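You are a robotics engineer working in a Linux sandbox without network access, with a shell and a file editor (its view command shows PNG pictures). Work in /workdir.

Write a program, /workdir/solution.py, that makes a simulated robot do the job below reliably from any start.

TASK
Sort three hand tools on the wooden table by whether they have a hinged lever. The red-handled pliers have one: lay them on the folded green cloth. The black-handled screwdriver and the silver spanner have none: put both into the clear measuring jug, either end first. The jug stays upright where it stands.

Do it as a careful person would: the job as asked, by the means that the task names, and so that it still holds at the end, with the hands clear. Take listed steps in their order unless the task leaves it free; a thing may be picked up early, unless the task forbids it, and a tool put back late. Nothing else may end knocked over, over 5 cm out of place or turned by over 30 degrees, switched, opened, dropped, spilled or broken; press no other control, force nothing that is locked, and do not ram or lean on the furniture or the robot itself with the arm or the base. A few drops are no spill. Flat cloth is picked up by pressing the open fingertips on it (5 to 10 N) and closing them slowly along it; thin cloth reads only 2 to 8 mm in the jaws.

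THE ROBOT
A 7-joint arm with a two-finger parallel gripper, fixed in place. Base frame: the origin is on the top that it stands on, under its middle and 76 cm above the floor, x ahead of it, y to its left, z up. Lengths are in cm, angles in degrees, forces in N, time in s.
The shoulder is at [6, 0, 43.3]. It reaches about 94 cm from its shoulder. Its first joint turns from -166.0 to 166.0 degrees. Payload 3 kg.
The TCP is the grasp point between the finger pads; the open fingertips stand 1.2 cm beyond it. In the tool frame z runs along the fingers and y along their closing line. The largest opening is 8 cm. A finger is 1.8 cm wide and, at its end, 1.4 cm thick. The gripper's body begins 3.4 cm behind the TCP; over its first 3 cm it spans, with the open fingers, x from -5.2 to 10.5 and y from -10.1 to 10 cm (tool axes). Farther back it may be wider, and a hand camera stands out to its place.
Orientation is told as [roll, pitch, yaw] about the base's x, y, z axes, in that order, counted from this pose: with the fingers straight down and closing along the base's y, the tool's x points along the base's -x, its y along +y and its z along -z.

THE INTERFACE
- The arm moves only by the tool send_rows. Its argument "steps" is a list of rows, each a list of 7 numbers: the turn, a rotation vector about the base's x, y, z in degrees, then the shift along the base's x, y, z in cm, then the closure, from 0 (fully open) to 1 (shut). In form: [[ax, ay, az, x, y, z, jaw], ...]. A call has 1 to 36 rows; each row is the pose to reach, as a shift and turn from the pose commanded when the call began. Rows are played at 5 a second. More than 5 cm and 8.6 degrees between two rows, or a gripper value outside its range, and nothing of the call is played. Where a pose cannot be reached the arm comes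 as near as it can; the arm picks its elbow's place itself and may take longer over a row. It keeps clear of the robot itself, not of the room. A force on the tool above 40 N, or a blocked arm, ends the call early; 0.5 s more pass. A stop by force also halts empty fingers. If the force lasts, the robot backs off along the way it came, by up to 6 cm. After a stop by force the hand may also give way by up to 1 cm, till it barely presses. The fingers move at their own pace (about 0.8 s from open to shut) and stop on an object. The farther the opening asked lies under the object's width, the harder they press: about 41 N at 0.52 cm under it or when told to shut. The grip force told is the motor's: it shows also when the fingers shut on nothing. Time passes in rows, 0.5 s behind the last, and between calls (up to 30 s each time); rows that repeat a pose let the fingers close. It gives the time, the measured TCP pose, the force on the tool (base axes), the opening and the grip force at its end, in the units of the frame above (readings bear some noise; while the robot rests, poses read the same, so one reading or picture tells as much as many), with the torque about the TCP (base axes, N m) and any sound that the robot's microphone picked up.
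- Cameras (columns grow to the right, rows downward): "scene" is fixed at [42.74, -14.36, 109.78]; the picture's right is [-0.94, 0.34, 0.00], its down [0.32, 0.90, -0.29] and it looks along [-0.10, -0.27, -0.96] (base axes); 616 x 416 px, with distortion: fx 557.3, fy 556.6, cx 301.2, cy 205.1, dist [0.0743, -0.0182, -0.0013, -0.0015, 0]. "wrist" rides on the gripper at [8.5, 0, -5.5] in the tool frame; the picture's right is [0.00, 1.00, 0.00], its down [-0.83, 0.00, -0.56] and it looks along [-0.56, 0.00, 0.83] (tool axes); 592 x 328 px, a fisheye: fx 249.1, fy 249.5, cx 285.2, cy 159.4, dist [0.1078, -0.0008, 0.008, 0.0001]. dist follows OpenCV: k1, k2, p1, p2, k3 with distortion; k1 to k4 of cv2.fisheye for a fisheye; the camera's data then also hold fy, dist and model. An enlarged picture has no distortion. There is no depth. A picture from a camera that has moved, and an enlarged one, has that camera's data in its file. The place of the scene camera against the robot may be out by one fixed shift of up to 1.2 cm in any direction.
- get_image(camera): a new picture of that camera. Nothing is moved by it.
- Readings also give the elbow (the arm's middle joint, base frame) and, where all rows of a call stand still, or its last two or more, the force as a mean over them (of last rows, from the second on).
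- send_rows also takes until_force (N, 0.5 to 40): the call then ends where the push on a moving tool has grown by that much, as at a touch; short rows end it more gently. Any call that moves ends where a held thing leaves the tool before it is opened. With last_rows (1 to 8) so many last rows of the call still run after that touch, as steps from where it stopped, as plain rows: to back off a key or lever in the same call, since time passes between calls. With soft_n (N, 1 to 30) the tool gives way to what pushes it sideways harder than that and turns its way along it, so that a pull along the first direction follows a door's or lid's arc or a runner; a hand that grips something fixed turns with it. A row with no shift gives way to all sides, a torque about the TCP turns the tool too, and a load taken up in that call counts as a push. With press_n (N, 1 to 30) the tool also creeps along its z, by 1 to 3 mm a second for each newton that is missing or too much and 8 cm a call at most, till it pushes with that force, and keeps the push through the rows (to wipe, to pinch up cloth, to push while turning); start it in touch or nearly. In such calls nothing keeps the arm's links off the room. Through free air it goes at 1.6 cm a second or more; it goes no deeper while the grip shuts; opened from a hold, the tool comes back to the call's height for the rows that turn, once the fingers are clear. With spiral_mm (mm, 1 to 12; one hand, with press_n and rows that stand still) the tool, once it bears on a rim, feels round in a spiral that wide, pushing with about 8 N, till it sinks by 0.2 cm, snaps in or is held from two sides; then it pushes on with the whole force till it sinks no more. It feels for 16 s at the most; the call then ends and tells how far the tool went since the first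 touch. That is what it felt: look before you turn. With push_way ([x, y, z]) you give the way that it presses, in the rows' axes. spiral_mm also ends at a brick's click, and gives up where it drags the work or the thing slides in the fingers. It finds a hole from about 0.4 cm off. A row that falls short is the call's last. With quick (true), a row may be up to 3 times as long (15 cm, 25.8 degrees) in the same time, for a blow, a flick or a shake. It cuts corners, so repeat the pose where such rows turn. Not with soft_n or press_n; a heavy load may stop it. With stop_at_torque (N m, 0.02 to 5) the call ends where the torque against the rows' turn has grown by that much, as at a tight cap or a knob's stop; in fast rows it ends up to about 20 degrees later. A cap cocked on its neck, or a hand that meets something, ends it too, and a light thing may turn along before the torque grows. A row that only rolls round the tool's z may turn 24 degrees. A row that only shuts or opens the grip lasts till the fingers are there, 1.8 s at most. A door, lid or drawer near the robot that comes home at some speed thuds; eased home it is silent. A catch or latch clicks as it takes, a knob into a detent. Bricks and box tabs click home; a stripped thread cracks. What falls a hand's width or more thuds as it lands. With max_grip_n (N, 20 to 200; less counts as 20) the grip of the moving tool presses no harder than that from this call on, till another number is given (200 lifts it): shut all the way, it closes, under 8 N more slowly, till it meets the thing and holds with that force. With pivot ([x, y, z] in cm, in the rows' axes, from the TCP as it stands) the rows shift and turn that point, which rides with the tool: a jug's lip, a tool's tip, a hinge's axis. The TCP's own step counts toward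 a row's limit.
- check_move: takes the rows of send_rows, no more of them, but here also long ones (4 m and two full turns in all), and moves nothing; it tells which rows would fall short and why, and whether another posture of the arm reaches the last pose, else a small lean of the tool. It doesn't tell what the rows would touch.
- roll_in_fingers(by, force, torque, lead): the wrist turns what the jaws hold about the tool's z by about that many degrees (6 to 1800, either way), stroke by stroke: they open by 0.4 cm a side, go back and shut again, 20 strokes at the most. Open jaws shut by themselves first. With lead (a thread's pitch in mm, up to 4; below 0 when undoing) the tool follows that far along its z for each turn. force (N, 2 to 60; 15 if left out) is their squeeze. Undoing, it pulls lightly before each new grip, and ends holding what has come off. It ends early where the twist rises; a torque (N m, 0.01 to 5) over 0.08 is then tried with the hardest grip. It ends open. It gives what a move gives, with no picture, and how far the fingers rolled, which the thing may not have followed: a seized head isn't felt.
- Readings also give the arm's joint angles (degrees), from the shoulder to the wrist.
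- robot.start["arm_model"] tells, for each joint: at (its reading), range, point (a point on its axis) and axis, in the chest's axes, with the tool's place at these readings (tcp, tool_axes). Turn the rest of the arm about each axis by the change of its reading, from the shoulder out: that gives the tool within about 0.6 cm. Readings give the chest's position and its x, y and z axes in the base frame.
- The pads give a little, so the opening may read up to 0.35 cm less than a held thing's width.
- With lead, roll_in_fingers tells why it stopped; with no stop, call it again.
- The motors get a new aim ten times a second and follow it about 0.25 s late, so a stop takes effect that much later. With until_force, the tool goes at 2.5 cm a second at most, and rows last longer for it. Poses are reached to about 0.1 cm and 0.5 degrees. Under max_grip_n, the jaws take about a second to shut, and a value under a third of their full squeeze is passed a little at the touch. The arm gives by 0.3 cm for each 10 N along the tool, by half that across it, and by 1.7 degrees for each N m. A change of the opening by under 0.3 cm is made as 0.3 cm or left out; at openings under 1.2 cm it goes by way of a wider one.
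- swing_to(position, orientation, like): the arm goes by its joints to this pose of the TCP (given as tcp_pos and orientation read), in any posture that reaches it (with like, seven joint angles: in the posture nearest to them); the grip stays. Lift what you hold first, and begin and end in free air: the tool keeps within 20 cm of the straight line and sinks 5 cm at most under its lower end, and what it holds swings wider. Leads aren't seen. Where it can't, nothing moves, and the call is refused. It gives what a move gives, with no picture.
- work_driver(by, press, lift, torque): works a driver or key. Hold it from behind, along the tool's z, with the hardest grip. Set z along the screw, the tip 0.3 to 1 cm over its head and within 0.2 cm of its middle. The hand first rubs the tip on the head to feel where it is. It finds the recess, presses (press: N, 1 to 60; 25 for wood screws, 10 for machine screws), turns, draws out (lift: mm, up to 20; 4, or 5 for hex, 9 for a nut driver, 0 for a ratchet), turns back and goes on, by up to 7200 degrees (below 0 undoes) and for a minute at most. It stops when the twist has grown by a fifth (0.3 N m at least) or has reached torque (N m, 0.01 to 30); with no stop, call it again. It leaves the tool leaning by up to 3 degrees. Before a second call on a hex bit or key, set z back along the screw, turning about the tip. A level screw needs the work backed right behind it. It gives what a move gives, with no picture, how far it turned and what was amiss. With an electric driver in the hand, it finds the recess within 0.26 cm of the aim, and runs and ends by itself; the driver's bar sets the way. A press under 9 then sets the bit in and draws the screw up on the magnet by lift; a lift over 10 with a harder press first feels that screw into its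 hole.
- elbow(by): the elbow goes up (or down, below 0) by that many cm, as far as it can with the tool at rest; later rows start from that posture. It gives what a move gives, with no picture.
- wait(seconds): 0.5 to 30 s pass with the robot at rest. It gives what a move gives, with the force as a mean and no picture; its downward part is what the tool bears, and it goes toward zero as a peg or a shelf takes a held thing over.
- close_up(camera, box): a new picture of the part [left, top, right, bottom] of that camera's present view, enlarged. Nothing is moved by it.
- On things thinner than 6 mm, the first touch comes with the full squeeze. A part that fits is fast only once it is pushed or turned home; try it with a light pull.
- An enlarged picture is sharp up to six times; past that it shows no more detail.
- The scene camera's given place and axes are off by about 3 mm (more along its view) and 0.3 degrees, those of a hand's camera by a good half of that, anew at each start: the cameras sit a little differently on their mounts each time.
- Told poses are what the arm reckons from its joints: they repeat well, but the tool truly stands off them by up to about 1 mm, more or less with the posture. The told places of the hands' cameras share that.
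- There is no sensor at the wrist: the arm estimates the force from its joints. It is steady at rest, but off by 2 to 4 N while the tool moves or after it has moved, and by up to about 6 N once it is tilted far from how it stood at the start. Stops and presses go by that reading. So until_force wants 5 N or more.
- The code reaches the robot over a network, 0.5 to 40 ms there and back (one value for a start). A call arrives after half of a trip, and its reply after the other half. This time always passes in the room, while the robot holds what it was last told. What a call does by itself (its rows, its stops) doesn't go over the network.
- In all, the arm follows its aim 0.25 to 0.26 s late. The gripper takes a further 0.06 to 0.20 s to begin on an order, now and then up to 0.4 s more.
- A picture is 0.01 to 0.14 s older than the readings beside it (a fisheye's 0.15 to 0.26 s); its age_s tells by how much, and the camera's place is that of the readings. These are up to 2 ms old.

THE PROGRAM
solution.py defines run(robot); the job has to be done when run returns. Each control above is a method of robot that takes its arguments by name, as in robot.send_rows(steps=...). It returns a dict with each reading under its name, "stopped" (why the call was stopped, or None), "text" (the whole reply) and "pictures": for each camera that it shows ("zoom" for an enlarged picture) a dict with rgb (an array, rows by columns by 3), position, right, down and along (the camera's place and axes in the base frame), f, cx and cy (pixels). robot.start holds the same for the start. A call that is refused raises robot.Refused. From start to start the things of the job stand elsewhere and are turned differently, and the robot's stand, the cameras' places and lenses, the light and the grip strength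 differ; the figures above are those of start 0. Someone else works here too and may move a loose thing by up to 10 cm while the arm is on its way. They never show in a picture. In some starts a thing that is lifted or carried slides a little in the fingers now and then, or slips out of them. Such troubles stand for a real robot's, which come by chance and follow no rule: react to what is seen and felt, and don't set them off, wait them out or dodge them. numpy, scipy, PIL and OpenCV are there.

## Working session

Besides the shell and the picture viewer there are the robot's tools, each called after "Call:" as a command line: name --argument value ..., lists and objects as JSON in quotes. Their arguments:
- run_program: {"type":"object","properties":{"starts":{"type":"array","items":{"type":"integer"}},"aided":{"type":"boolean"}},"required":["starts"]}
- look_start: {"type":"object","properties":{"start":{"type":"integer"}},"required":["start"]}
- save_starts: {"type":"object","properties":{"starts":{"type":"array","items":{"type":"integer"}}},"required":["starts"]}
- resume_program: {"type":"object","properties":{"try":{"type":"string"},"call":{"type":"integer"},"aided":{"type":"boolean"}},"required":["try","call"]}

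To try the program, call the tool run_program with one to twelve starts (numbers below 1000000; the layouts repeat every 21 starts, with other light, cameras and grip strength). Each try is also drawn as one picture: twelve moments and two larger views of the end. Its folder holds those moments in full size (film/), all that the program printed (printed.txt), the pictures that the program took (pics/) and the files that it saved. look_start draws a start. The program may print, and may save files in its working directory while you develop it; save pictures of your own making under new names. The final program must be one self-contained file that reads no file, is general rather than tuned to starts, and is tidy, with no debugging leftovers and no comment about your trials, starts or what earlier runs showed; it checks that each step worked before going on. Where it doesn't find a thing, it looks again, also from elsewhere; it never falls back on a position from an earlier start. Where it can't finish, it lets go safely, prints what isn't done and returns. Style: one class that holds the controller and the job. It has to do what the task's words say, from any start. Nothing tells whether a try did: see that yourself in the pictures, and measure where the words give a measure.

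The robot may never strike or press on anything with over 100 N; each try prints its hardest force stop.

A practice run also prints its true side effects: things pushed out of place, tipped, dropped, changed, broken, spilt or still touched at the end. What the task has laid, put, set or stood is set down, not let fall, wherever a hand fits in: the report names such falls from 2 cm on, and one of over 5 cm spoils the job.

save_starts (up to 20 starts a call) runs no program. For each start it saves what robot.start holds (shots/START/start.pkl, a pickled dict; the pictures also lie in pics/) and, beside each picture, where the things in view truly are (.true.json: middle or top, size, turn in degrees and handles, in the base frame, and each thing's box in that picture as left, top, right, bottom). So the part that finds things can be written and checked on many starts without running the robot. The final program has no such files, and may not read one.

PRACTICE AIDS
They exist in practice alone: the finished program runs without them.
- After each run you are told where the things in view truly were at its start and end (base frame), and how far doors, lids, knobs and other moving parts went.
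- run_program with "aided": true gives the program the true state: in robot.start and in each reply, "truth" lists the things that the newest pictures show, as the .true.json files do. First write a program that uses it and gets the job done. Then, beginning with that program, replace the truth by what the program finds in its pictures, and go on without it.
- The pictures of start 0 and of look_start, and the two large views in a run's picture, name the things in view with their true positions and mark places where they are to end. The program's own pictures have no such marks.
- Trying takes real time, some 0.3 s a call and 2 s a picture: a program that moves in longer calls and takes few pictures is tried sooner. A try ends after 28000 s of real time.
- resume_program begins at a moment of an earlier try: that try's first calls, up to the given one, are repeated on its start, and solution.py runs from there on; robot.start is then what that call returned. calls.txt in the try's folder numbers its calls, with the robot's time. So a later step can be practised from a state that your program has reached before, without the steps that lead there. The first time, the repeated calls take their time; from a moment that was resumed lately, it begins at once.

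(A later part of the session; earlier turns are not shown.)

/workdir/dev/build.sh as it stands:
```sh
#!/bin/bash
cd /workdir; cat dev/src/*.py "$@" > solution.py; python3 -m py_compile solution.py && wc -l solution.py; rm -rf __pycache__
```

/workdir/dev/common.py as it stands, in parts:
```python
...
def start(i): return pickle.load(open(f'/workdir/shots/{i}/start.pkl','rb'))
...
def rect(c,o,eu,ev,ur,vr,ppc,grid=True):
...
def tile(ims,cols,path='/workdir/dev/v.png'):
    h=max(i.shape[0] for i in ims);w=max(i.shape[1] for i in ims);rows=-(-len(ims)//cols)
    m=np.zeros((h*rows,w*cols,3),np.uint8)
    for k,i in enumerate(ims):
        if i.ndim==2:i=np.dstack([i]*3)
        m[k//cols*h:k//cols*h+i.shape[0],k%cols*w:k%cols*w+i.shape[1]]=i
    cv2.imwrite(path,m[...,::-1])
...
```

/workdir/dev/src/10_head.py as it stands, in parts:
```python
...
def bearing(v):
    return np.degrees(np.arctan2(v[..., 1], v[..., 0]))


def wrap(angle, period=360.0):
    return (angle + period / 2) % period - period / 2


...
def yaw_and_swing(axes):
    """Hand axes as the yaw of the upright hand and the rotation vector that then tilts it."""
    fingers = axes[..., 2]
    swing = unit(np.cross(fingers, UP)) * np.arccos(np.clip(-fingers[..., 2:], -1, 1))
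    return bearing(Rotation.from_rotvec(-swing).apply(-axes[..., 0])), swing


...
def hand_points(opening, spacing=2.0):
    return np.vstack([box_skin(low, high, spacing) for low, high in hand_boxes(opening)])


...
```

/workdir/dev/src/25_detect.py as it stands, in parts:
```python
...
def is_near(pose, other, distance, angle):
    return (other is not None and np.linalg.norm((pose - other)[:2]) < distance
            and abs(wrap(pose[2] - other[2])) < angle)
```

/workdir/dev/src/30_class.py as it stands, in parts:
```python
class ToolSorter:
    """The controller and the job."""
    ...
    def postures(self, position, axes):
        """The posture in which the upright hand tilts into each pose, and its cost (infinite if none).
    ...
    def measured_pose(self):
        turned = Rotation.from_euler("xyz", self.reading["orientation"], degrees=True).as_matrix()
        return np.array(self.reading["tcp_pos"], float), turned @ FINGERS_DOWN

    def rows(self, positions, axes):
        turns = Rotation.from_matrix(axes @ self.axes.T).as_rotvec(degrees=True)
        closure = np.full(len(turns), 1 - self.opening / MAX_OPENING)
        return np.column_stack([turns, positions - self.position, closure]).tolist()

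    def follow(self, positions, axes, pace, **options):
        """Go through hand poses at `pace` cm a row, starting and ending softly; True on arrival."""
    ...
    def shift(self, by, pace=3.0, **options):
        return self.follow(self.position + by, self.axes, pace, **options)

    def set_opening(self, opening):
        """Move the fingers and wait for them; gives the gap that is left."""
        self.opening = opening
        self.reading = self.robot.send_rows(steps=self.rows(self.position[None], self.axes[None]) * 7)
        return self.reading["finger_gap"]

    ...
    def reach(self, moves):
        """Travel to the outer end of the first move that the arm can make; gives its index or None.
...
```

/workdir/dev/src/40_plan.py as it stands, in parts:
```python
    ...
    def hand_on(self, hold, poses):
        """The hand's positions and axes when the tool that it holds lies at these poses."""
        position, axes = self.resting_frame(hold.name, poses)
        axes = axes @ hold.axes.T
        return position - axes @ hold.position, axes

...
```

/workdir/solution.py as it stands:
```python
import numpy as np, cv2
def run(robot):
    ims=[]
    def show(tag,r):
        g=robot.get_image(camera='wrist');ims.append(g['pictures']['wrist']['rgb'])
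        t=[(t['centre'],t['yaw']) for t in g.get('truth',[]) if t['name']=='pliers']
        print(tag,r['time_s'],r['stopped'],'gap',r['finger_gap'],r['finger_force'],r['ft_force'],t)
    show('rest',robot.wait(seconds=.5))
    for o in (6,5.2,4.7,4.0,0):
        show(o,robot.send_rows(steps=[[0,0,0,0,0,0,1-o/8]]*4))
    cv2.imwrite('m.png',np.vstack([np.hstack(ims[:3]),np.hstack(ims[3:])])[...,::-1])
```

View /workdir/dev/v.png

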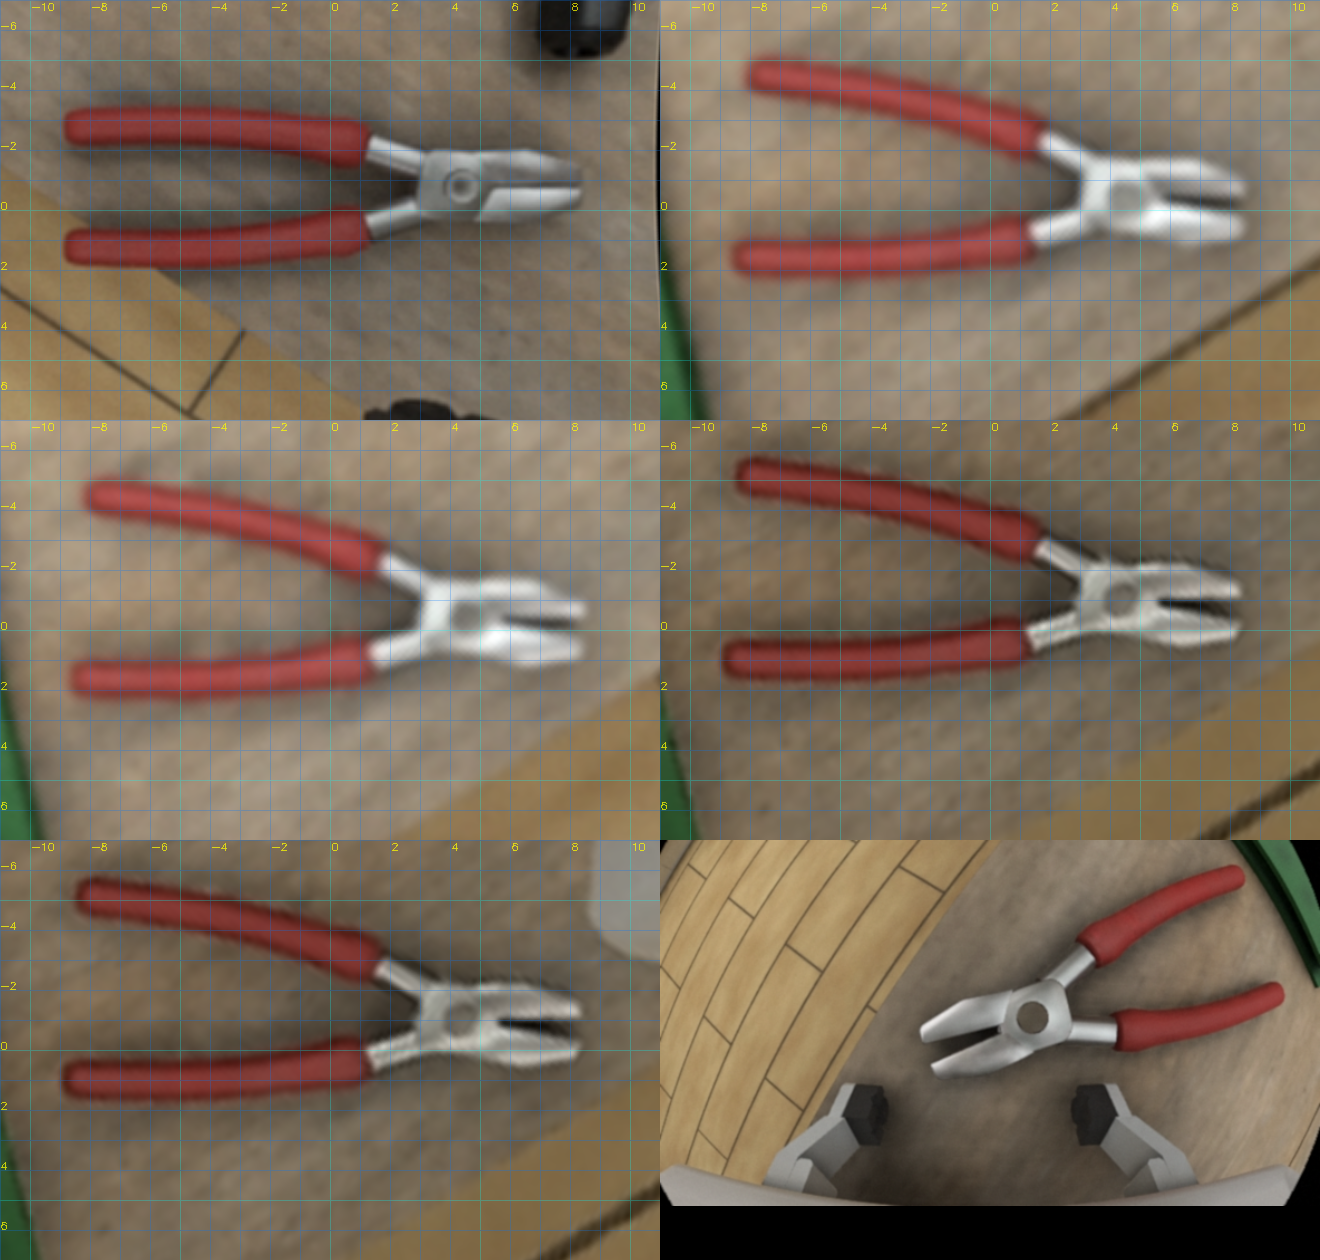

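```bash
cd /workdir; cat > dev/p_grip.py <<'E'


CONFIGS=[(-7.6,-39,0),(-7.6,-39,1),(-7.6,-30,1),(-7.6,-20,1),(-5.3,-39,1),(-5.3,-30,1),(-5.3,-20,1),(-5.3,-10,1),(7.3,-39,1),(7.3,-25,1),(4.8,-39,1),(4.8,-25,1)]
def run(robot):
    import time
    np.set_printoptions(suppress=True,precision=2,linewidth=200)
    s=ToolSorter(robot);t0=time.time();s.check_grip=lambda:None
    def truth(cam='wrist'):
        s.reading=robot.wait(seconds=.5)
        for t in robot.get_image(camera=cam).get('truth',[]):
            if t['name']=='spanner': return t
    def go(p,a):
        j=s.postures(p[None],a[None]);return s.reach([Move(0,p,a,p[None])])
    def mk(x,tilt,side,dz=.1):
        axes=aim(side,tilt);h=dz-(hand_points(4,30)@axes[2]).min();return Hold('spanner',-np.array([x,0,h])@axes,axes.T,1.2,5.5)
    def pick(h,pose,touch):
        s.held=None;s.opening=h.opening;p,a=s.hand_on(h,pose);go(p+8*UP,a)
        t=truth();pose=np.r_[t['centre'][:2],t['yaw']];p,a=s.hand_on(h,pose)
        s.follow(p+.6*UP,a,2.0)
        if touch:
            s.follow(p-1.0*UP,a,.12,until_force=5.);z=s.position[2]-p[2];f=s.reading['ft_force'][2]
        else: s.follow(p,a,1.);z=0;f=0
        s.opening=0;s.reading=robot.send_rows(steps=s.rows(s.position[None],s.axes[None])*9,max_grip_n=GRIP)
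        t=truth();s.held=h;P,R=s.measured_pose()
        return pose,(np.array(t['centre'])-P)@R,f'dz {z:.2f} F {f} gap {s.reading["finger_gap"]} {s.reading["finger_force"]}'
    s.bare_table[:]=True
    s.shift(UP*5);t=[t for t in robot.start['truth'] if t['name']=='spanner'][0];pose=np.r_[t['centre'][:2],t['yaw']]
    for t in robot.start['truth']:
        if t['name']=='measuring jug': s.things['jug']=np.r_[t['centre'][:2],0]
    b=bearing(HOME-s.shoulder)
    for x,tilt,touch in CONFIGS:
        if time.time()-t0>900: break
        want=np.r_[HOME[:2],b+(-70 if x<0 else 110)]
        if not is_near(pose,want,6,25):
            h=mk(.3,0,0 if abs(wrap(pose[2]-b-45))<90 else 180);pick(h,pose,0);s.shift(4*UP,1.5);p,a=s.hand_on(h,want);go(p+4*UP,a);s.follow(p,a,1.);s.held=None;s.set_opening(5.);s.shift(8*UP);pose=want
        h=mk(x,tilt,180*(x<0));pose,c0,out=pick(h,pose,touch);p0,a0=s.position,s.axes;yaw=yaw_and_swing(a0)[0]
        def look():
            t=truth();P,R=s.measured_pose()
            if s.reading['finger_gap']<.5: return 'LOST'
            return str((((np.array(t['centre'])-P)@R-c0)@h.axes).round(1)) if t else '?'
        steps=[lambda:s.shift(5*UP,1.5),lambda:s.follow(p0+15*UP,aim(yaw,0.),2.8),lambda:(s.follow(p0+15*UP,aim(yaw+50,0.),2.8),s.follow(p0+15*UP,aim(yaw,0.),2.8)),lambda:s.follow(p0+19*UP,aim(yaw,45.),2.8),lambda:(s.follow(p0+15*UP,aim(yaw,0.),2.8),s.follow(p0+4*UP,a0,2.8))]
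        for f in steps:
            f();r=look();out+=' '+r
            if r=='LOST': break
        else: s.follow(p0+.2*UP,a0,1.,until_force=8.)
        s.held=None;s.set_opening(5.5);s.shift(10*UP);t=truth()
        if not t: go(HOME+35*UP,aim(b+45,-26.));t=truth()
        pose=np.r_[t['centre'][:2],t['yaw']]
        print(x,tilt,touch,out)
GRIP=20;HOME=np.array([46.,38,0])
E
dev/build.sh dev/p_grip.py; cd dev; python3 -c "
from common import *
ims=[]
for i in (13,9):
    c=start(i)['pictures']['scene'];T=truth(i);print({k:v['centre'] for k,v in T.items()},T['spanner'])
    ims.append(rect(c,[0,0,0],[1,0,0],[0,-1,0],(0,110),(-80,30),6,False))
tile(ims,2)"
```

```text
1395 solution.py
{'pliers': [40.0, 40.2, 0.8], 'cloth': [25.6, 19.9, 1.0], 'screwdriver': [29.9, 62.1, 1.4], 'jug': [58.5, 57.3, 7.3], 'spanner': [62.4, 41.7, 0.4]} {'name': 'spanner', 'centre': [62.4, 41.7, 0.4], 'size': [17.4, 3.0, 0.9], 'yaw': 61.0, 'tilt': 1, 'foot_top_z': [-0.2, 0.9], 'handles': [[62.5, 41.7, 0.4]], 'box': [185, 106, 265, 156]}
{'pliers': [69.0, 9.0, 0.8], 'cloth': [29.2, -4.5, 1.0], 'screwdriver': [53.5, 15.1, 1.4], 'jug': [99.1, 2.6, 7.3], 'spanner': [80.8, -7.9, 0.4]} {'name': 'spanner', 'centre': [80.8, -7.9, 0.4], 'size': [17.4, 3.0, 0.9], 'yaw': -1.0, 'tilt': 1, 'foot_top_z': [-0.2, 0.9], 'handles': [[80.9, -8.0, 0.4]], 'box': [222, 129, 296, 160]}
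```

View /workdir/dev/v.png

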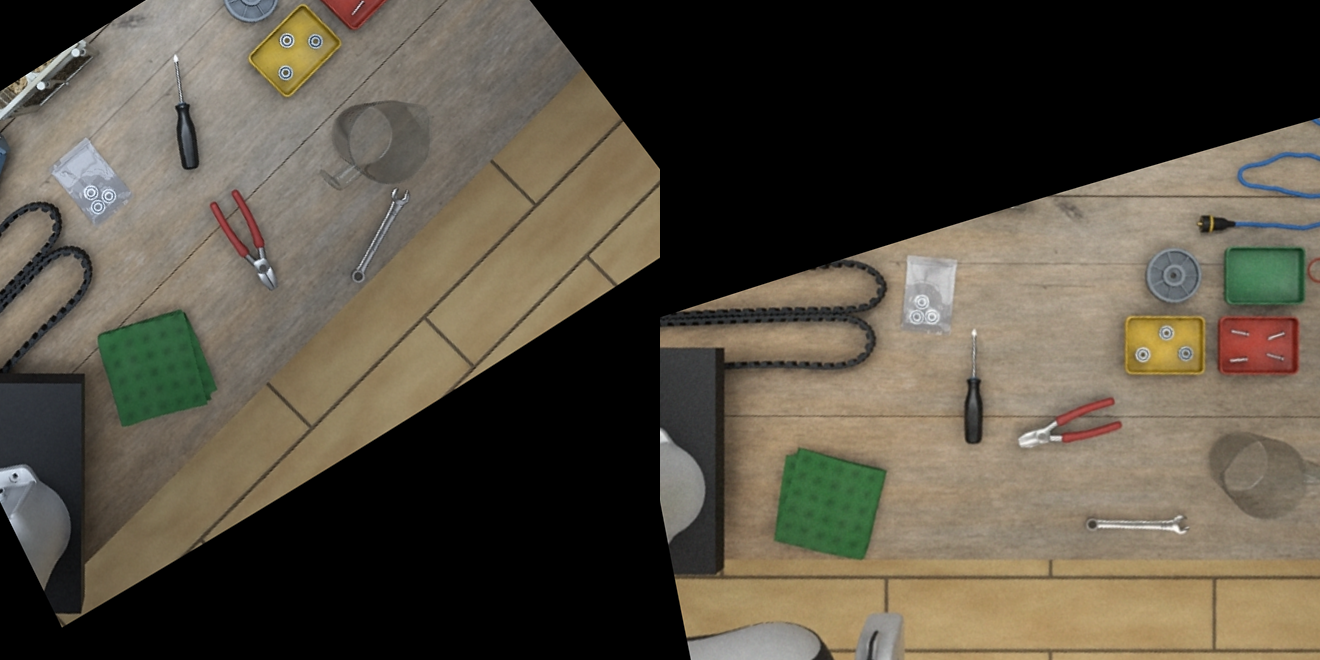

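```bash
cd /workdir/dev; wc -l src/*.py p_*.py; cat src/10_head.py src/20_vision.py
```

```text
  186 src/10_head.py
   91 src/20_vision.py
  214 src/25_detect.py
  412 src/30_class.py
  162 src/40_plan.py
  280 src/50_job.py
   16 p_collect.py
   93 p_dev.py
   50 p_grip.py
   33 p_ik.py
   18 p_reach.py
 1555 total
"""Lay the pliers on the green cloth; put the spanner and the screwdriver into the jug.

Lengths are in cm and angles in degrees. A thing's pose is (x, y, yaw) on the table, a hand pose
is a position and a rotation matrix whose columns are the tool's axes, all in the base frame.
"""
import itertools
from collections import namedtuple

import cv2
import numpy as np
from scipy import ndimage
from scipy.spatial.transform import Rotation

UP = np.array([0.0, 0.0, 1.0])
FINGERS_DOWN = np.diag([-1.0, 1.0, -1.0])
MAX_OPENING = 8.0
LOOK_HEIGHT = 10.0
TOUCH = 8.0
MAX_STEPS = 18
# The middle and the half side of the square that is searched in the scene camera's picture.
WORK_AREA = (np.array([45.0, 0.0]), 85)

# The hand as boxes (low corner, high corner) in the tool frame; fingers from their pad's face.
HAND_BOXES = [((-2.1, -10.2, -10.5), (2.1, 10.2, -3.4)), ((-5.2, -1.7, -11.0), (-2.1, 1.7, -4.6)),
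              ((7.5, -1.5, -8.4), (9.6, 1.5, -4.8)), ((9.6, -1.5, -7.8), (11.0, 1.5, -6.2)),
              ((2.1, -0.6, -10.0), (7.5, 0.6, -7.0)),
              ((-4.5, -4.5, -18.0), (4.5, 4.5, -10.5)), ((0.0, -9.0, -15.5), (8.5, 0.0, -11.0))]
FINGER_BOXES = [((-0.9, 0.0, -0.8), (0.9, 1.4, 1.2)), ((-1.05, 0.4, -3.4), (1.05, 2.6, -0.8))]
# The robot's stand (plate, post) as boxes in the base frame.
STAND_BOXES = [((-20.0, -13.2, 6.0), (15.2, 21.7, 10.0)), ((-19.0, 13.0, 10.0), (-13.0, 19.0, 150.0))]

JUG_HEIGHT, JUG_RIM, JUG_FOOT, JUG_FLOOR = 14.5, 5.95, 5.0, 0.4
JUG_SPOUT, JUG_HANDLE, JUG_HANDLE_TOP = 7.3, 10.1, 13.6
# Half length, half width and height of the things that lie flat.
SIZES = {"pliers": (8.6, 2.55, 1.6), "screwdriver": (9.45, 1.55, 2.75),
         "spanner": (8.65, 1.45, 0.9), "cloth": (8.05, 8.4, 2.1)}

# How a surface differs from the table: weights on brightness, red/green and green/blue.
RED, GREEN, BLACK, STEEL = (0, 2.5, 0), (0, -3.0, 0), (-2.0, 0, 0), (0, -10.0, -10.0)
# The parts of each thing: look, height and the left half of the outline, with the outside on
# its left. A thing's x axis points to the pliers' nose, the driver's tip, the spanner's open end.
OUTLINES = {
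    "pliers": [(RED, 1.0, [(1.5, 0.75), (-2, 1.25), (-5, 1.48), (-8.6, 1.5), (-8.6, 2.55), (-5, 2.68),
                           (-2, 2.47), (1.5, 2.15), (1.5, 0.75)]),
               (STEEL, 1.0, [(3.2, 1.2), (6.8, 1.2), (8.6, 0.6), (8.6, 0)])],
    "screwdriver": [(BLACK, 1.5, [(-9.45, 0), (-9.45, 1.35), (-3, 1.55), (-0.6, 0.95), (1.3, 1.2), (1.3, 0.5)]),
                    (STEEL, 1.4, [(2, 0.25), (9.2, 0.25)])],
    "spanner": [(STEEL, 0.7, [(-8.65, 0), (-8.35, 0.73), (-7.6, 1.03), (-6.7, 0.58), (-2, 0.55)]),
                (STEEL, 0.5, [(-2, 0.55), (3, 0.62), (5.9, 0.85)]),
                (STEEL, 0.5, [(5.9, 0.85), (6.6, 1.35), (7.4, 1.47), (8.4, 1.0)])],
    "cloth": [(GREEN, 1.5, [(-8, 0), (-8, 8.2), (8, 8.2), (8, 0)])]}

# A point of each thing that shows the look of its first part.
ANCHORS = {"pliers": (-4, 2, 0), "screwdriver": (-5, 0, 0), "spanner": (0, 0, 0), "cloth": (0, 0, 0)}
TOOLS = ("pliers", "spanner", "screwdriver")

# Grips across a tool as (x, y, width there, cost): near its balance point to carry it "flat", at
# one end to hold it "upright", and wherever the fingers can get at it to "slide" it on the table.
GRIPS = {
    "flat": {"pliers": [(0.6, 0, 4.9, 0.0), (-1.2, 0, 5.1, 0.5), (-3.0, 0, 5.3, 1.2)],
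             "screwdriver": [(-4.0, 0, 3.1, 0.0), (-6.0, 0, 3.1, 0.3), (-8.0, 0, 3.0, 0.9)],
             "spanner": [(0.3, 0, 1.2, 0.0), (-1.0, 0, 1.15, 0.8), (1.6, 0, 1.25, 0.8)]},
    "upright": {"screwdriver": [(-6.6, 0, 3.1, 0.0), (-7.6, 0, 3.1, 0.2)],
                "spanner": [(-7.6, 0, 2.05, 0.0)]},
    "slide": {"pliers": [(6.0, 0, 2.4, 0.0), (-7.0, 0, 5.2, 0.0), (-7.0, 2.05, 1.2, 0.5), (-7.0, -2.05, 1.2, 0.5)],
              "screwdriver": [(-8.0, 0, 3.0, 0.0), (-4.0, 0, 3.1, 0.0), (0.0, 0, 2.1, 0.2), (4.0, 0, 0.55, 0.5),
                              (7.5, 0, 0.55, 0.7)],
              "spanner": [(-7.6, 0, 2.05, 0.0), (-4.0, 0, 1.15, 0.0), (4.0, 0, 1.4, 0.0), (7.2, 0, 2.9, 0.2)]}}
GOALS = {"pliers": "cloth", "spanner": "jug", "screwdriver": "jug"}
FINAL_USE = {"pliers": "flat", "spanner": "upright", "screwdriver": "upright"}
# The score from which a thing counts as seen.
SURE = {"pliers": 0.62, "screwdriver": 0.6, "spanner": 0.58, "cloth": 0.5, "jug": 0.55}
SURE_IN_JUG = 0.3

# The grid on which the clutter is mapped: its low corner and its cells of 1 cm.
GRID_LOW, GRID_SHAPE = np.array([-30.0, -110.0, 0.0]), (150, 220, 48)

# A tool in the hand: its frame in the hand's, its width in the grip, and the opening that frees it.
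Hold = namedtuple("Hold", "name position axes width opening")
# A hand pose at the work, and the points through which the TCP leaves it.
Move = namedtuple("Move", "cost position axes way")


def unit(v):
    v = np.asarray(v, float)
    return v / (np.linalg.norm(v, axis=-1, keepdims=True) + 1e-12)


def heading(yaw):
    """The level unit vector(s) at a yaw."""
    a = np.radians(yaw)
    return np.stack([np.cos(a), np.sin(a), np.zeros_like(a)], -1)


def bearing(v):
    return np.degrees(np.arctan2(v[..., 1], v[..., 0]))


def wrap(angle, period=360.0):
    return (angle + period / 2) % period - period / 2


def turn(axis, angle):
    """Rotation matrices about an axis, one for each angle."""
    vectors = np.radians(np.asarray(angle, float))[..., None] * np.asarray(axis, float)
    return Rotation.from_rotvec(vectors.reshape(-1, 3)).as_matrix().reshape(vectors.shape + (3,))


def aim(yaw, tilt):
    """Hand axes with the camera behind the fingers as seen along yaw, the fingers tilted ahead."""
    return turn(UP, yaw) @ turn([0, -1, 0], tilt) @ FINGERS_DOWN


def yaw_and_swing(axes):
    """Hand axes as the yaw of the upright hand and the rotation vector that then tilts it."""
    fingers = axes[..., 2]
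    swing = unit(np.cross(fingers, UP)) * np.arccos(np.clip(-fingers[..., 2:], -1, 1))
    return bearing(Rotation.from_rotvec(-swing).apply(-axes[..., 0])), swing


def placed(points, position, axes):
    """Local points (m, 3) in the base frame, for any stack of frames."""
    return points @ np.swapaxes(axes, -1, -2) + np.asarray(position)[..., None, :]


def frame_of(pose):
    """Position and axes of poses (..., 3) on the table."""
    pose = np.asarray(pose, float)
    return pose * [1, 1, 0], turn(UP, pose[..., 2])


def combinations(*values):
    """One flat array for each list of values, so that every combination occurs once."""
    return [a.ravel() for a in np.meshgrid(*values, indexing="ij")]


def box_skin(low, high, spacing):
    ticks = [np.linspace(a, b, int(np.ceil((b - a) / spacing)) + 1) for a, b in zip(low, high)]
    points = np.stack(combinations(*ticks), -1)
    return points[(np.isclose(points, low) | np.isclose(points, high)).any(1)]


def box_distance(points, low, high):
    """Distance of points from a box; below zero inside it."""
    beyond = [np.maximum(a - values, values - b) for a, b, values in zip(low, high, np.moveaxis(points, -1, 0))]
    return np.sqrt(sum(np.maximum(part, 0) ** 2 for part in beyond)) + np.minimum(np.max(beyond, 0), 0)


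def tool_points(name):
    length, width, height = SIZES[name]
    return box_skin((-length, -width, 0), (length, width, height), 2.0)


def hand_boxes(opening):
    boxes = list(HAND_BOXES)
    for (x0, y0, z0), (x1, y1, z1) in FINGER_BOXES:
        boxes.append(((x0, y0 + opening / 2, z0), (x1, y1 + opening / 2, z1)))
        boxes.append(((x0, -y1 - opening / 2, z0), (x1, -y0 - opening / 2, z1)))
    return boxes


def hand_points(opening, spacing=2.0):
    return np.vstack([box_skin(low, high, spacing) for low, high in hand_boxes(opening)])


def project(view, points):
    """Pixel places (..., 2) of points in a picture; far outside for those that it cannot show."""
    offsets = np.float32(points - view["position"])
    x, y, z = np.tensordot(np.float32([view["right"], view["down"], view["along"]]), offsets, (1, -1))
    k = [float(value) for value in view.get("dist", ())]
    if view.get("model") == "fisheye":
        r = np.hypot(x, y) + 1e-9
        t = np.arctan2(r, z)
        gain = t * np.polyval(np.float32([*k[3::-1], 1.0]), t * t) / r
        a, b, shown = x * gain, y * gain, t < 1.0
    else:
        a, b = x / np.maximum(z, 1e-3), y / np.maximum(z, 1e-3)
        r2 = a * a + b * b
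        shown = r2 < 3.0
        if k:
            r2 = np.minimum(r2, 3.0)
            gain = 1 + r2 * (k[0] + r2 * (k[1] + r2 * k[4]))
            a, b = (a * gain + 2 * k[2] * a * b + k[3] * (r2 + 2 * a * a),
                    b * gain + 2 * k[3] * a * b + k[2] * (r2 + 2 * b * b))
    pixels = np.stack([view["cx"] + view["f"] * a, view["cy"] + view.get("fy", view["f"]) * b], -1)
    return np.where(shown[..., None], pixels, -1000.0).astype(np.float32)


def sample(image, pixels):
    """An image's values at pixel places (..., 2); NaN outside of it."""
    flat = pixels.reshape(-1, 2)
    rows = np.resize(flat, (len(flat) // 1024 + 1, 1024, 2))
    values = cv2.remap(image, rows, None, cv2.INTER_LINEAR, borderValue=(np.nan,) * 4)
    return values.reshape(-1, *image.shape[2:])[:len(flat)].reshape(pixels.shape[:-1] + image.shape[2:])


def silhouette(view, bodies):
    """The pixels that convex bodies, each given by points on it, cover or nearly cover."""
    covered = np.zeros(view["rgb"].shape[:2], np.uint8)
    for points in bodies:
        pixels = project(view, points)
        pixels = pixels[pixels[:, 0] > -1000]
        if len(pixels):
            cv2.fillConvexPoly(covered, cv2.convexHull(pixels.astype(np.int32)), 1)
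    return cv2.dilate(covered, np.ones((9, 9))) > 0


def table_grid(centre, reach, step):
    """Points on the table (rows along y, columns along x) within a square round a centre."""
    ticks = np.arange(-reach, reach + step / 2, step)
    x, y = np.meshgrid(centre[0] + ticks, centre[1] + ticks)
    return np.stack([x, y, np.zeros_like(x)], -1)


def along_rays(view, ground, height):
    """Where the rays from a camera to points of the table's plane pass a height."""
    return ground + (view["position"] - ground) * (np.asarray(height)[..., None] / view["position"][2])


def surface_heights(views, ground, step):
    """The height at which each ray of the first view meets something, by a plane sweep.

    The floor reads as below zero; NaN stands where the views do not overlap.
    """
    levels = np.concatenate([[-76.0], np.arange(0, 0.6 * views[0]["position"][2])])
    window = int(2.2 / step) | 1
    first = sample(views[0]["colour"], project(views[0], ground))
    exposures = [np.nanmedian(sample(view["colour"], project(view, ground)) - first) for view in views[1:]]
    costs = []
    for level in levels:
        points = along_rays(views[0], ground, level)
        total, weight = 0.0, 0.0
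        for view, exposure in zip(views[1:], exposures):
            change = sample(view["colour"], project(view, points)) - first - exposure
            shown = np.isfinite(change[..., 0]).astype(np.float32)
            change = np.nan_to_num(change).astype(np.float32)
            drift = np.clip(cv2.blur(change, (2 * window + 1,) * 2), -0.08, 0.08)
            total = total + np.minimum(np.abs(change - drift).mean(-1), 0.25) * shown
            weight = weight + shown
        share = cv2.blur(weight, (window, window))
        near = cv2.blur(total, (window, window)) / (share + 1e-6)
        wide = cv2.blur(total, (3 * window,) * 2) / (cv2.blur(weight, (3 * window,) * 2) + 1e-6)
        costs.append(np.where(share > 0.8, (near + 0.25 * wide + 0.006) * (1.4 - 0.2 * share), np.nan))
    costs = np.array(costs)
    known = np.isfinite(costs[1])
    handicap = np.where(levels < 0, 1.15, 1 + 0.06 * np.minimum(levels, 4) + 0.015 * levels)
    heights = levels[(np.nan_to_num(costs, nan=9.0) * handicap[:, None, None]).argmin(0)]
    return np.where(known, ndimage.median_filter(heights, window), np.nan)


def tones(colour):
    """Log colours as brightness, red against green and green against blue, less those of the table.

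    The table has the commonest of the greyish-brown tones.
    """
    tone = colour @ np.array([[0.3, 1, 0], [0.5, -1, 1], [0.2, 0, -1]], np.float32)
    table, some = np.array([4.95, 0.09, 0.125], np.float32), tone[::2, ::2].reshape(-1, 3)
    for spread in ((0.55, 0.11, 0.11), (0.4, 0.07, 0.08)):
        near = some[(np.abs(some - table) < spread).all(-1)]
        table = np.median(near, axis=0) if len(near) else table
    return tone - table


def wooden(tone):
    """Where a picture shows the smooth table or the yellower floor."""
    shown = np.isfinite(tone[..., 0])
    change = np.nan_to_num(tone)
    light, red, yellow = np.moveaxis(cv2.GaussianBlur(change, (0, 0), 0.8), -1, 0)
    white = light - 2 * red - 2 * yellow > 0.4
    coloured = ((light < -0.45) | (yellow < -0.09) | (yellow > 0.5)
                | (np.abs(red - 0.25 * np.maximum(yellow, 0)) > 0.085))
    levels = np.uint8(np.clip(128 + 100 * change[..., 0], 0, 255))
    speckled = cv2.blur(np.float32(cv2.absdiff(levels, cv2.medianBlur(levels, 9)) > 7), (11, 11)) > 0.4
    other = cv2.morphologyEx(np.uint8(coloured | speckled), cv2.MORPH_OPEN, np.ones((3, 3)))
    other = cv2.morphologyEx(other | white, cv2.MORPH_CLOSE, np.ones((9, 9))) > 0
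    labels, _ = ndimage.label(~other & shown)
    return (labels > 0) & (np.bincount(labels.ravel())[labels] > 2500)
```

```bash
cd /workdir/dev; cat src/25_detect.py
```

```text
def outline(corners, height, spacing):
    """Points along a half outline and its mirror image, with their outward normals."""
    corners = np.array(corners, float)
    marks = np.concatenate([[0], np.cumsum(np.linalg.norm(np.diff(corners, axis=0), axis=1))])
    count = int(np.ceil(marks[-1] / spacing))
    places = (np.arange(count) + 0.5) / count * marks[-1]
    points = np.stack([np.interp(places, marks, corners[:, 0]), np.interp(places, marks, corners[:, 1]),
                       np.full(count, height)], -1)
    normals = unit(np.diff(corners, axis=0))[np.searchsorted(marks, places) - 1] @ [[0, 1, 0], [-1, 0, 0]]
    return np.vstack([points, points * [1, -1, 1]]), np.vstack([normals, normals * [1, -1, 1]])


def tone_at(view, points):
    return sample(view["tone"], project(view, points))


def shown_mean(values):
    """The mean along the last axis; what is not shown counts a little against it."""
    shown = np.isfinite(values)
    return np.nansum(values, -1) / (0.75 * shown.sum(-1) + 0.25 * shown.shape[-1])


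def bell(*deviations):
    """Near one while all scaled deviations are under about a half, and near zero from one on."""
    return np.exp(-sum(np.square(np.square(deviation)) for deviation in deviations))


def table_likeness(tone):
    """One for the table, shaded or not, and nearly so for the floor beside it; else toward zero."""
    light, red, yellow = np.moveaxis(tone, -1, 0)
    floor = np.clip(yellow, 0, 0.4)
    return bell((light + 0.05) / 0.55, (red - 0.25 * floor) / 0.09, (yellow - floor) / 0.1) * (1 - floor / 2)


def match(view, name, positions, axes, margin, spacing, partly=False):
    """How well a thing's outline shows in a picture, up to 1, for a stack of frames.

    With `partly`, parts that are out of view do not count against it.
    """
    scores = []
    for look, height, corners in OUTLINES[name]:
        points, normals = outline(corners, height, spacing)
        depth = np.minimum(margin, np.minimum(np.abs(points[:, 1:2]) + normals[:, :1] ** 2, 0.6))
        inside = tone_at(view, placed(points - depth * normals, positions, axes))
        outside = tone_at(view, placed(points + margin * normals, positions, axes))
        light, red, yellow = np.moveaxis(inside, -1, 0)
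        contrast = (inside - outside) @ np.float32(look)
        if look == STEEL:
            contrast = (contrast + 1.5 * np.abs(light - outside[..., 0])) * bell(np.minimum(light, 0) / 0.7)
        edges = np.tanh(contrast)
        if look in (STEEL, BLACK):
            edges *= bell((red + 0.06) / 0.18, (yellow + 0.08) / 0.2)
        if name in ("spanner", "screwdriver"):
            edges *= table_likeness(outside)
        if not partly or np.isfinite(edges).mean() > 0.5:
            scores.append(shown_mean(edges))
    scores = scores or [np.zeros(len(positions))]
    score = (np.mean(scores, 0) + np.min(scores, 0)) / 2
    if name == "spanner":
        # Cables and rails look alike, but go on past its ends.
        beyond = np.stack(combinations([-11.5, -10.5, -9.6, 9.6, 10.5, 11.5], [-0.7, 0, 0.7], [0.0]), -1)
        bare = np.nan_to_num(table_likeness(tone_at(view, placed(beyond, positions, axes))), nan=0.8)
        score *= 0.4 + 0.6 * np.minimum(bare[..., :9].mean(-1), bare[..., 9:].mean(-1))
    return score


def jug_match(view, poses, margin, count=48):
    """How well the silhouette of the jug, a little darker than what lies behind it, shows."""
    camera = view["position"]
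    normals = heading(np.arange(count) * 360 / count)
    feet = poses[:, None] * [1, 1, 0] + JUG_FOOT * normals
    rims = poses[:, None] * [1, 1, 0] + JUG_RIM * normals + JUG_HEIGHT * UP
    rims = camera + (rims - camera) * camera[2] / (camera[2] - JUG_HEIGHT)
    points = np.where(((rims - feet) * normals).sum(-1, keepdims=True) > 0, rims, feet)
    # The straight sides between the foot's arc and the rim's.
    jumps = np.roll(points, -1, 1) - points
    sides = np.argsort(np.linalg.norm(jumps, axis=-1), 1)[:, -2:].repeat(count // 12, 1)
    rows = np.arange(len(poses))[:, None]
    parts = np.tile((np.arange(count // 12) + 0.5) / (count // 12), 2)[:, None]
    points = np.concatenate([points, points[rows, sides] + parts * jumps[rows, sides]], 1)
    normals = np.concatenate([np.broadcast_to(normals, feet.shape), np.cross(unit(jumps[rows, sides]), UP)], 1)
    steps = tone_at(view, points - margin * normals) - tone_at(view, points + margin * normals)
    darker = np.tanh(-steps[..., 0] / 0.1) * np.exp(-(steps[..., 0] / 0.6) ** 2 - (steps[..., 1:] ** 2).sum(-1) / 0.04)
    return shown_mean(darker)


def pose_score(view, name, poses, margin, spacing=0.8, partly=False):
    if name == "jug":
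        return jug_match(view, poses, margin, 12 * int(4 / spacing))
    return match(view, name, *frame_of(poses), margin, spacing, partly)


def climb(score, start, strides, rounds):
    """A local maximum of a function of stacked vectors, by ever finer grids round the best."""
    best = np.array(start, float)
    offsets = np.stack(combinations(*[[0, -1, -0.5, 0.5, 1] if s else [0] for s in strides]), -1) * strides
    for done in range(rounds):
        trials = best + offsets * 0.55 ** done
        values = score(trials)
        best = trials[values.argmax()]
    return best, values.max()


def candidates(view, name, centre, reach):
    """The likeliest poses of a thing within a square round a centre, as (score, pose), best first."""
    step = {"jug": 1.0, "cloth": 1.0}.get(name, 0.4)
    ground = table_grid(centre, reach, step)
    if name == "jug":
        poses = ground[np.isfinite(tone_at(view, ground)[..., 0])]
    else:
        look, height, _ = OUTLINES[name][0]
        tone = cv2.GaussianBlur(np.nan_to_num(tone_at(view, ground + height * UP)), (0, 0), 0.7)
        feature = tone @ look
        size = 25 if name == "cloth" else 13
        peaks = cv2.morphologyEx(feature, cv2.MORPH_TOPHAT, np.ones((size, size))) > 0.45
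        if name in ("spanner", "screwdriver"):
            peaks &= cv2.blur(table_likeness(tone), (19, 19)) > 0.3
        if name == "spanner":
            peaks &= (ndimage.rank_filter(feature, -4, 3) <= feature) & (tone[..., 0] > -0.7)
        else:
            peaks &= np.indices(peaks.shape).sum(0) % 2 == 0
        yaws = np.arange(0, 180, 10) if name == "cloth" else np.arange(0, 360, 6)
        poses = ground[peaks][:, None] - turn(UP, yaws) @ ANCHORS[name] + yaws[:, None] * UP
        poses = poses.reshape(-1, 3)
    if not len(poses):
        return []
    for spacing, keep in ((2.0, 600), (0.8, 100)):
        scores = np.concatenate([pose_score(view, name, part, 0.8, spacing)
                                 for part in np.array_split(poses, len(poses) // 5000 + 1)])
        poses = poses[np.argsort(-scores)[:keep]]
    found = []
    while len(poses) and len(found) < 4:
        strides = [0.8, 0.8, 0 if name == "jug" else 5]
        pose, score = climb(lambda trials: pose_score(view, name, trials, 0.6), poses[0], strides, 3)
        found.append((score, pose))
        poses = poses[(np.linalg.norm((poses - pose)[:, :2], axis=1) > 3)
                      | (np.abs(wrap((poses - pose)[:, 2])) > 90) & (name in TOOLS)][1:]
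    return sorted(found, key=lambda entry: -entry[0])


def handle_yaw(views, pose):
    """The direction of the jug's handle, a darker and greyer bar by the rim; None if in doubt."""
    yaws = np.arange(0, 360, 4)
    frames = frame_of(pose * [1, 1, 0] + yaws[:, None] * UP)
    inside = np.stack(combinations(np.arange(6.8, 9.4, 0.5), [-0.55, 0.55], [13.0]), -1)
    outside = np.vstack([inside * [1, 3.1, 1], [[10.9, -0.5, 13], [10.9, 0.5, 13]] * 2])
    inside = np.vstack([inside, inside[-2:], inside[-2:]])
    steps = np.array([tone_at(view, placed(inside, *frames)) - tone_at(view, placed(outside, *frames))
                      for view in views])
    edges = np.tanh(steps @ [-8, -15, -15]) * bell(steps[..., 0] / 0.4, *np.moveaxis(steps[..., 1:] / 0.15, -1, 0))
    scores = shown_mean(edges).mean(0)
    best = yaws[scores.argmax()]
    rival = scores[np.abs(wrap(yaws - best)) > 25].max()
    return best if scores.max() > max(0.35, 1.4 * rival) else None


def leaning_tool(view, name, jug):
    """How well a tool shows that leans in the jug, and points along it from its foot up, from the jug's foot."""
    length, _, height = SIZES[name]
    yaws, backs, asides = combinations(np.arange(0, 360, 5), np.arange(-1, 4.6, 0.5), np.arange(-3, 3.1, 0.5))
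    feet = asides[:, None] * heading(yaws + 90) - backs[:, None] * heading(yaws) + 0.8 * UP
    down = unit(feet - (JUG_RIM - 0.3 - height / 2) * heading(yaws) - JUG_HEIGHT * UP)
    middles = jug * [1, 1, 0] + feet - length * down
    side = unit(np.cross(view["position"] - middles, down))
    axes = np.stack([down, side, np.cross(down, side)], -1)
    scores = match(view, name, middles - height / 2 * axes[..., 2], axes, 0.6, 0.8)
    best = np.where(np.hypot(backs, asides) < JUG_FOOT - 0.3, scores, -1).argmax()
    return scores[best], feet[best] - np.linspace(0, 2 * length - 1, 10)[:, None] * down[best]


def fit_edges(view, name, frames, strides):
    """Fit a tool's edges closely, where they show; `frames` gives its frames for stacked changes.

    Gives the best change and how clearly the edges along the tool and those across it then show.
    """
    parts = [outline(corners, height, 0.3) for _, height, corners in OUTLINES[name]]
    if name == "spanner":
        parts.append(outline(heading(np.arange(0, 181, 20))[:, :2] * 0.68 - [7.6, 0], 0.9, 0.2))
    points, normals = map(np.vstack, zip(*parts))
    change = np.zeros(len(strides))
    start = frames(change[None])
    shown = np.isfinite(tone_at(view, placed(points + 0.4 * normals, *start))[0, :, 0])
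    if shown.sum() < 25:
        return change, 0.0
    points, normals = points[shown], normals[shown]
    pixel = np.linalg.norm(placed(points, *start)[0] - view["position"], axis=1, keepdims=True) / view["f"]
    weights = normals[:, :2] ** 2 / (np.sum(normals[:, :2] ** 2, 0) + 1)

    def strengths(changes, margin):
        frame, reach = frames(changes), normals * np.maximum(margin, 1.3 * pixel)
        steps = tone_at(view, placed(points - reach, *frame)) - tone_at(view, placed(points + reach, *frame))
        return np.nan_to_num(np.tanh(np.linalg.norm(steps * [3, 8, 8], axis=-1)), nan=0.3) @ weights

    for margin, part in ((0.3, 1.0), (0.15, 0.4), (0.0, 0.15)):
        change = climb(lambda trials: strengths(trials, margin) @ [0.6, 1], change, np.multiply(strides, part), 2)[0]
    return change, strengths(change[None], 0.15).min()


def sharpen(view, name, pose):
    """A thing's pose on the table made exact, and how clearly it shows there."""
    if name in ("jug", "cloth"):
        return climb(lambda trials: pose_score(view, name, trials, 0.4, 0.4), pose, [0.4, 0.4, 2 * (name == "cloth")], 3)
    fits = []
    for start in (pose, pose + [0, 0, 180])[:1 + (name == "spanner")]:
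        change, strength = fit_edges(view, name, lambda changes: frame_of(start + changes), [0.6, 0.6, 3.0])
        fits.append((start + change, strength))
    return max(fits, key=lambda fit: fit[1])


def is_near(pose, other, distance, angle):
    return (other is not None and np.linalg.norm((pose - other)[:2]) < distance
            and abs(wrap(pose[2] - other[2])) < angle)
```

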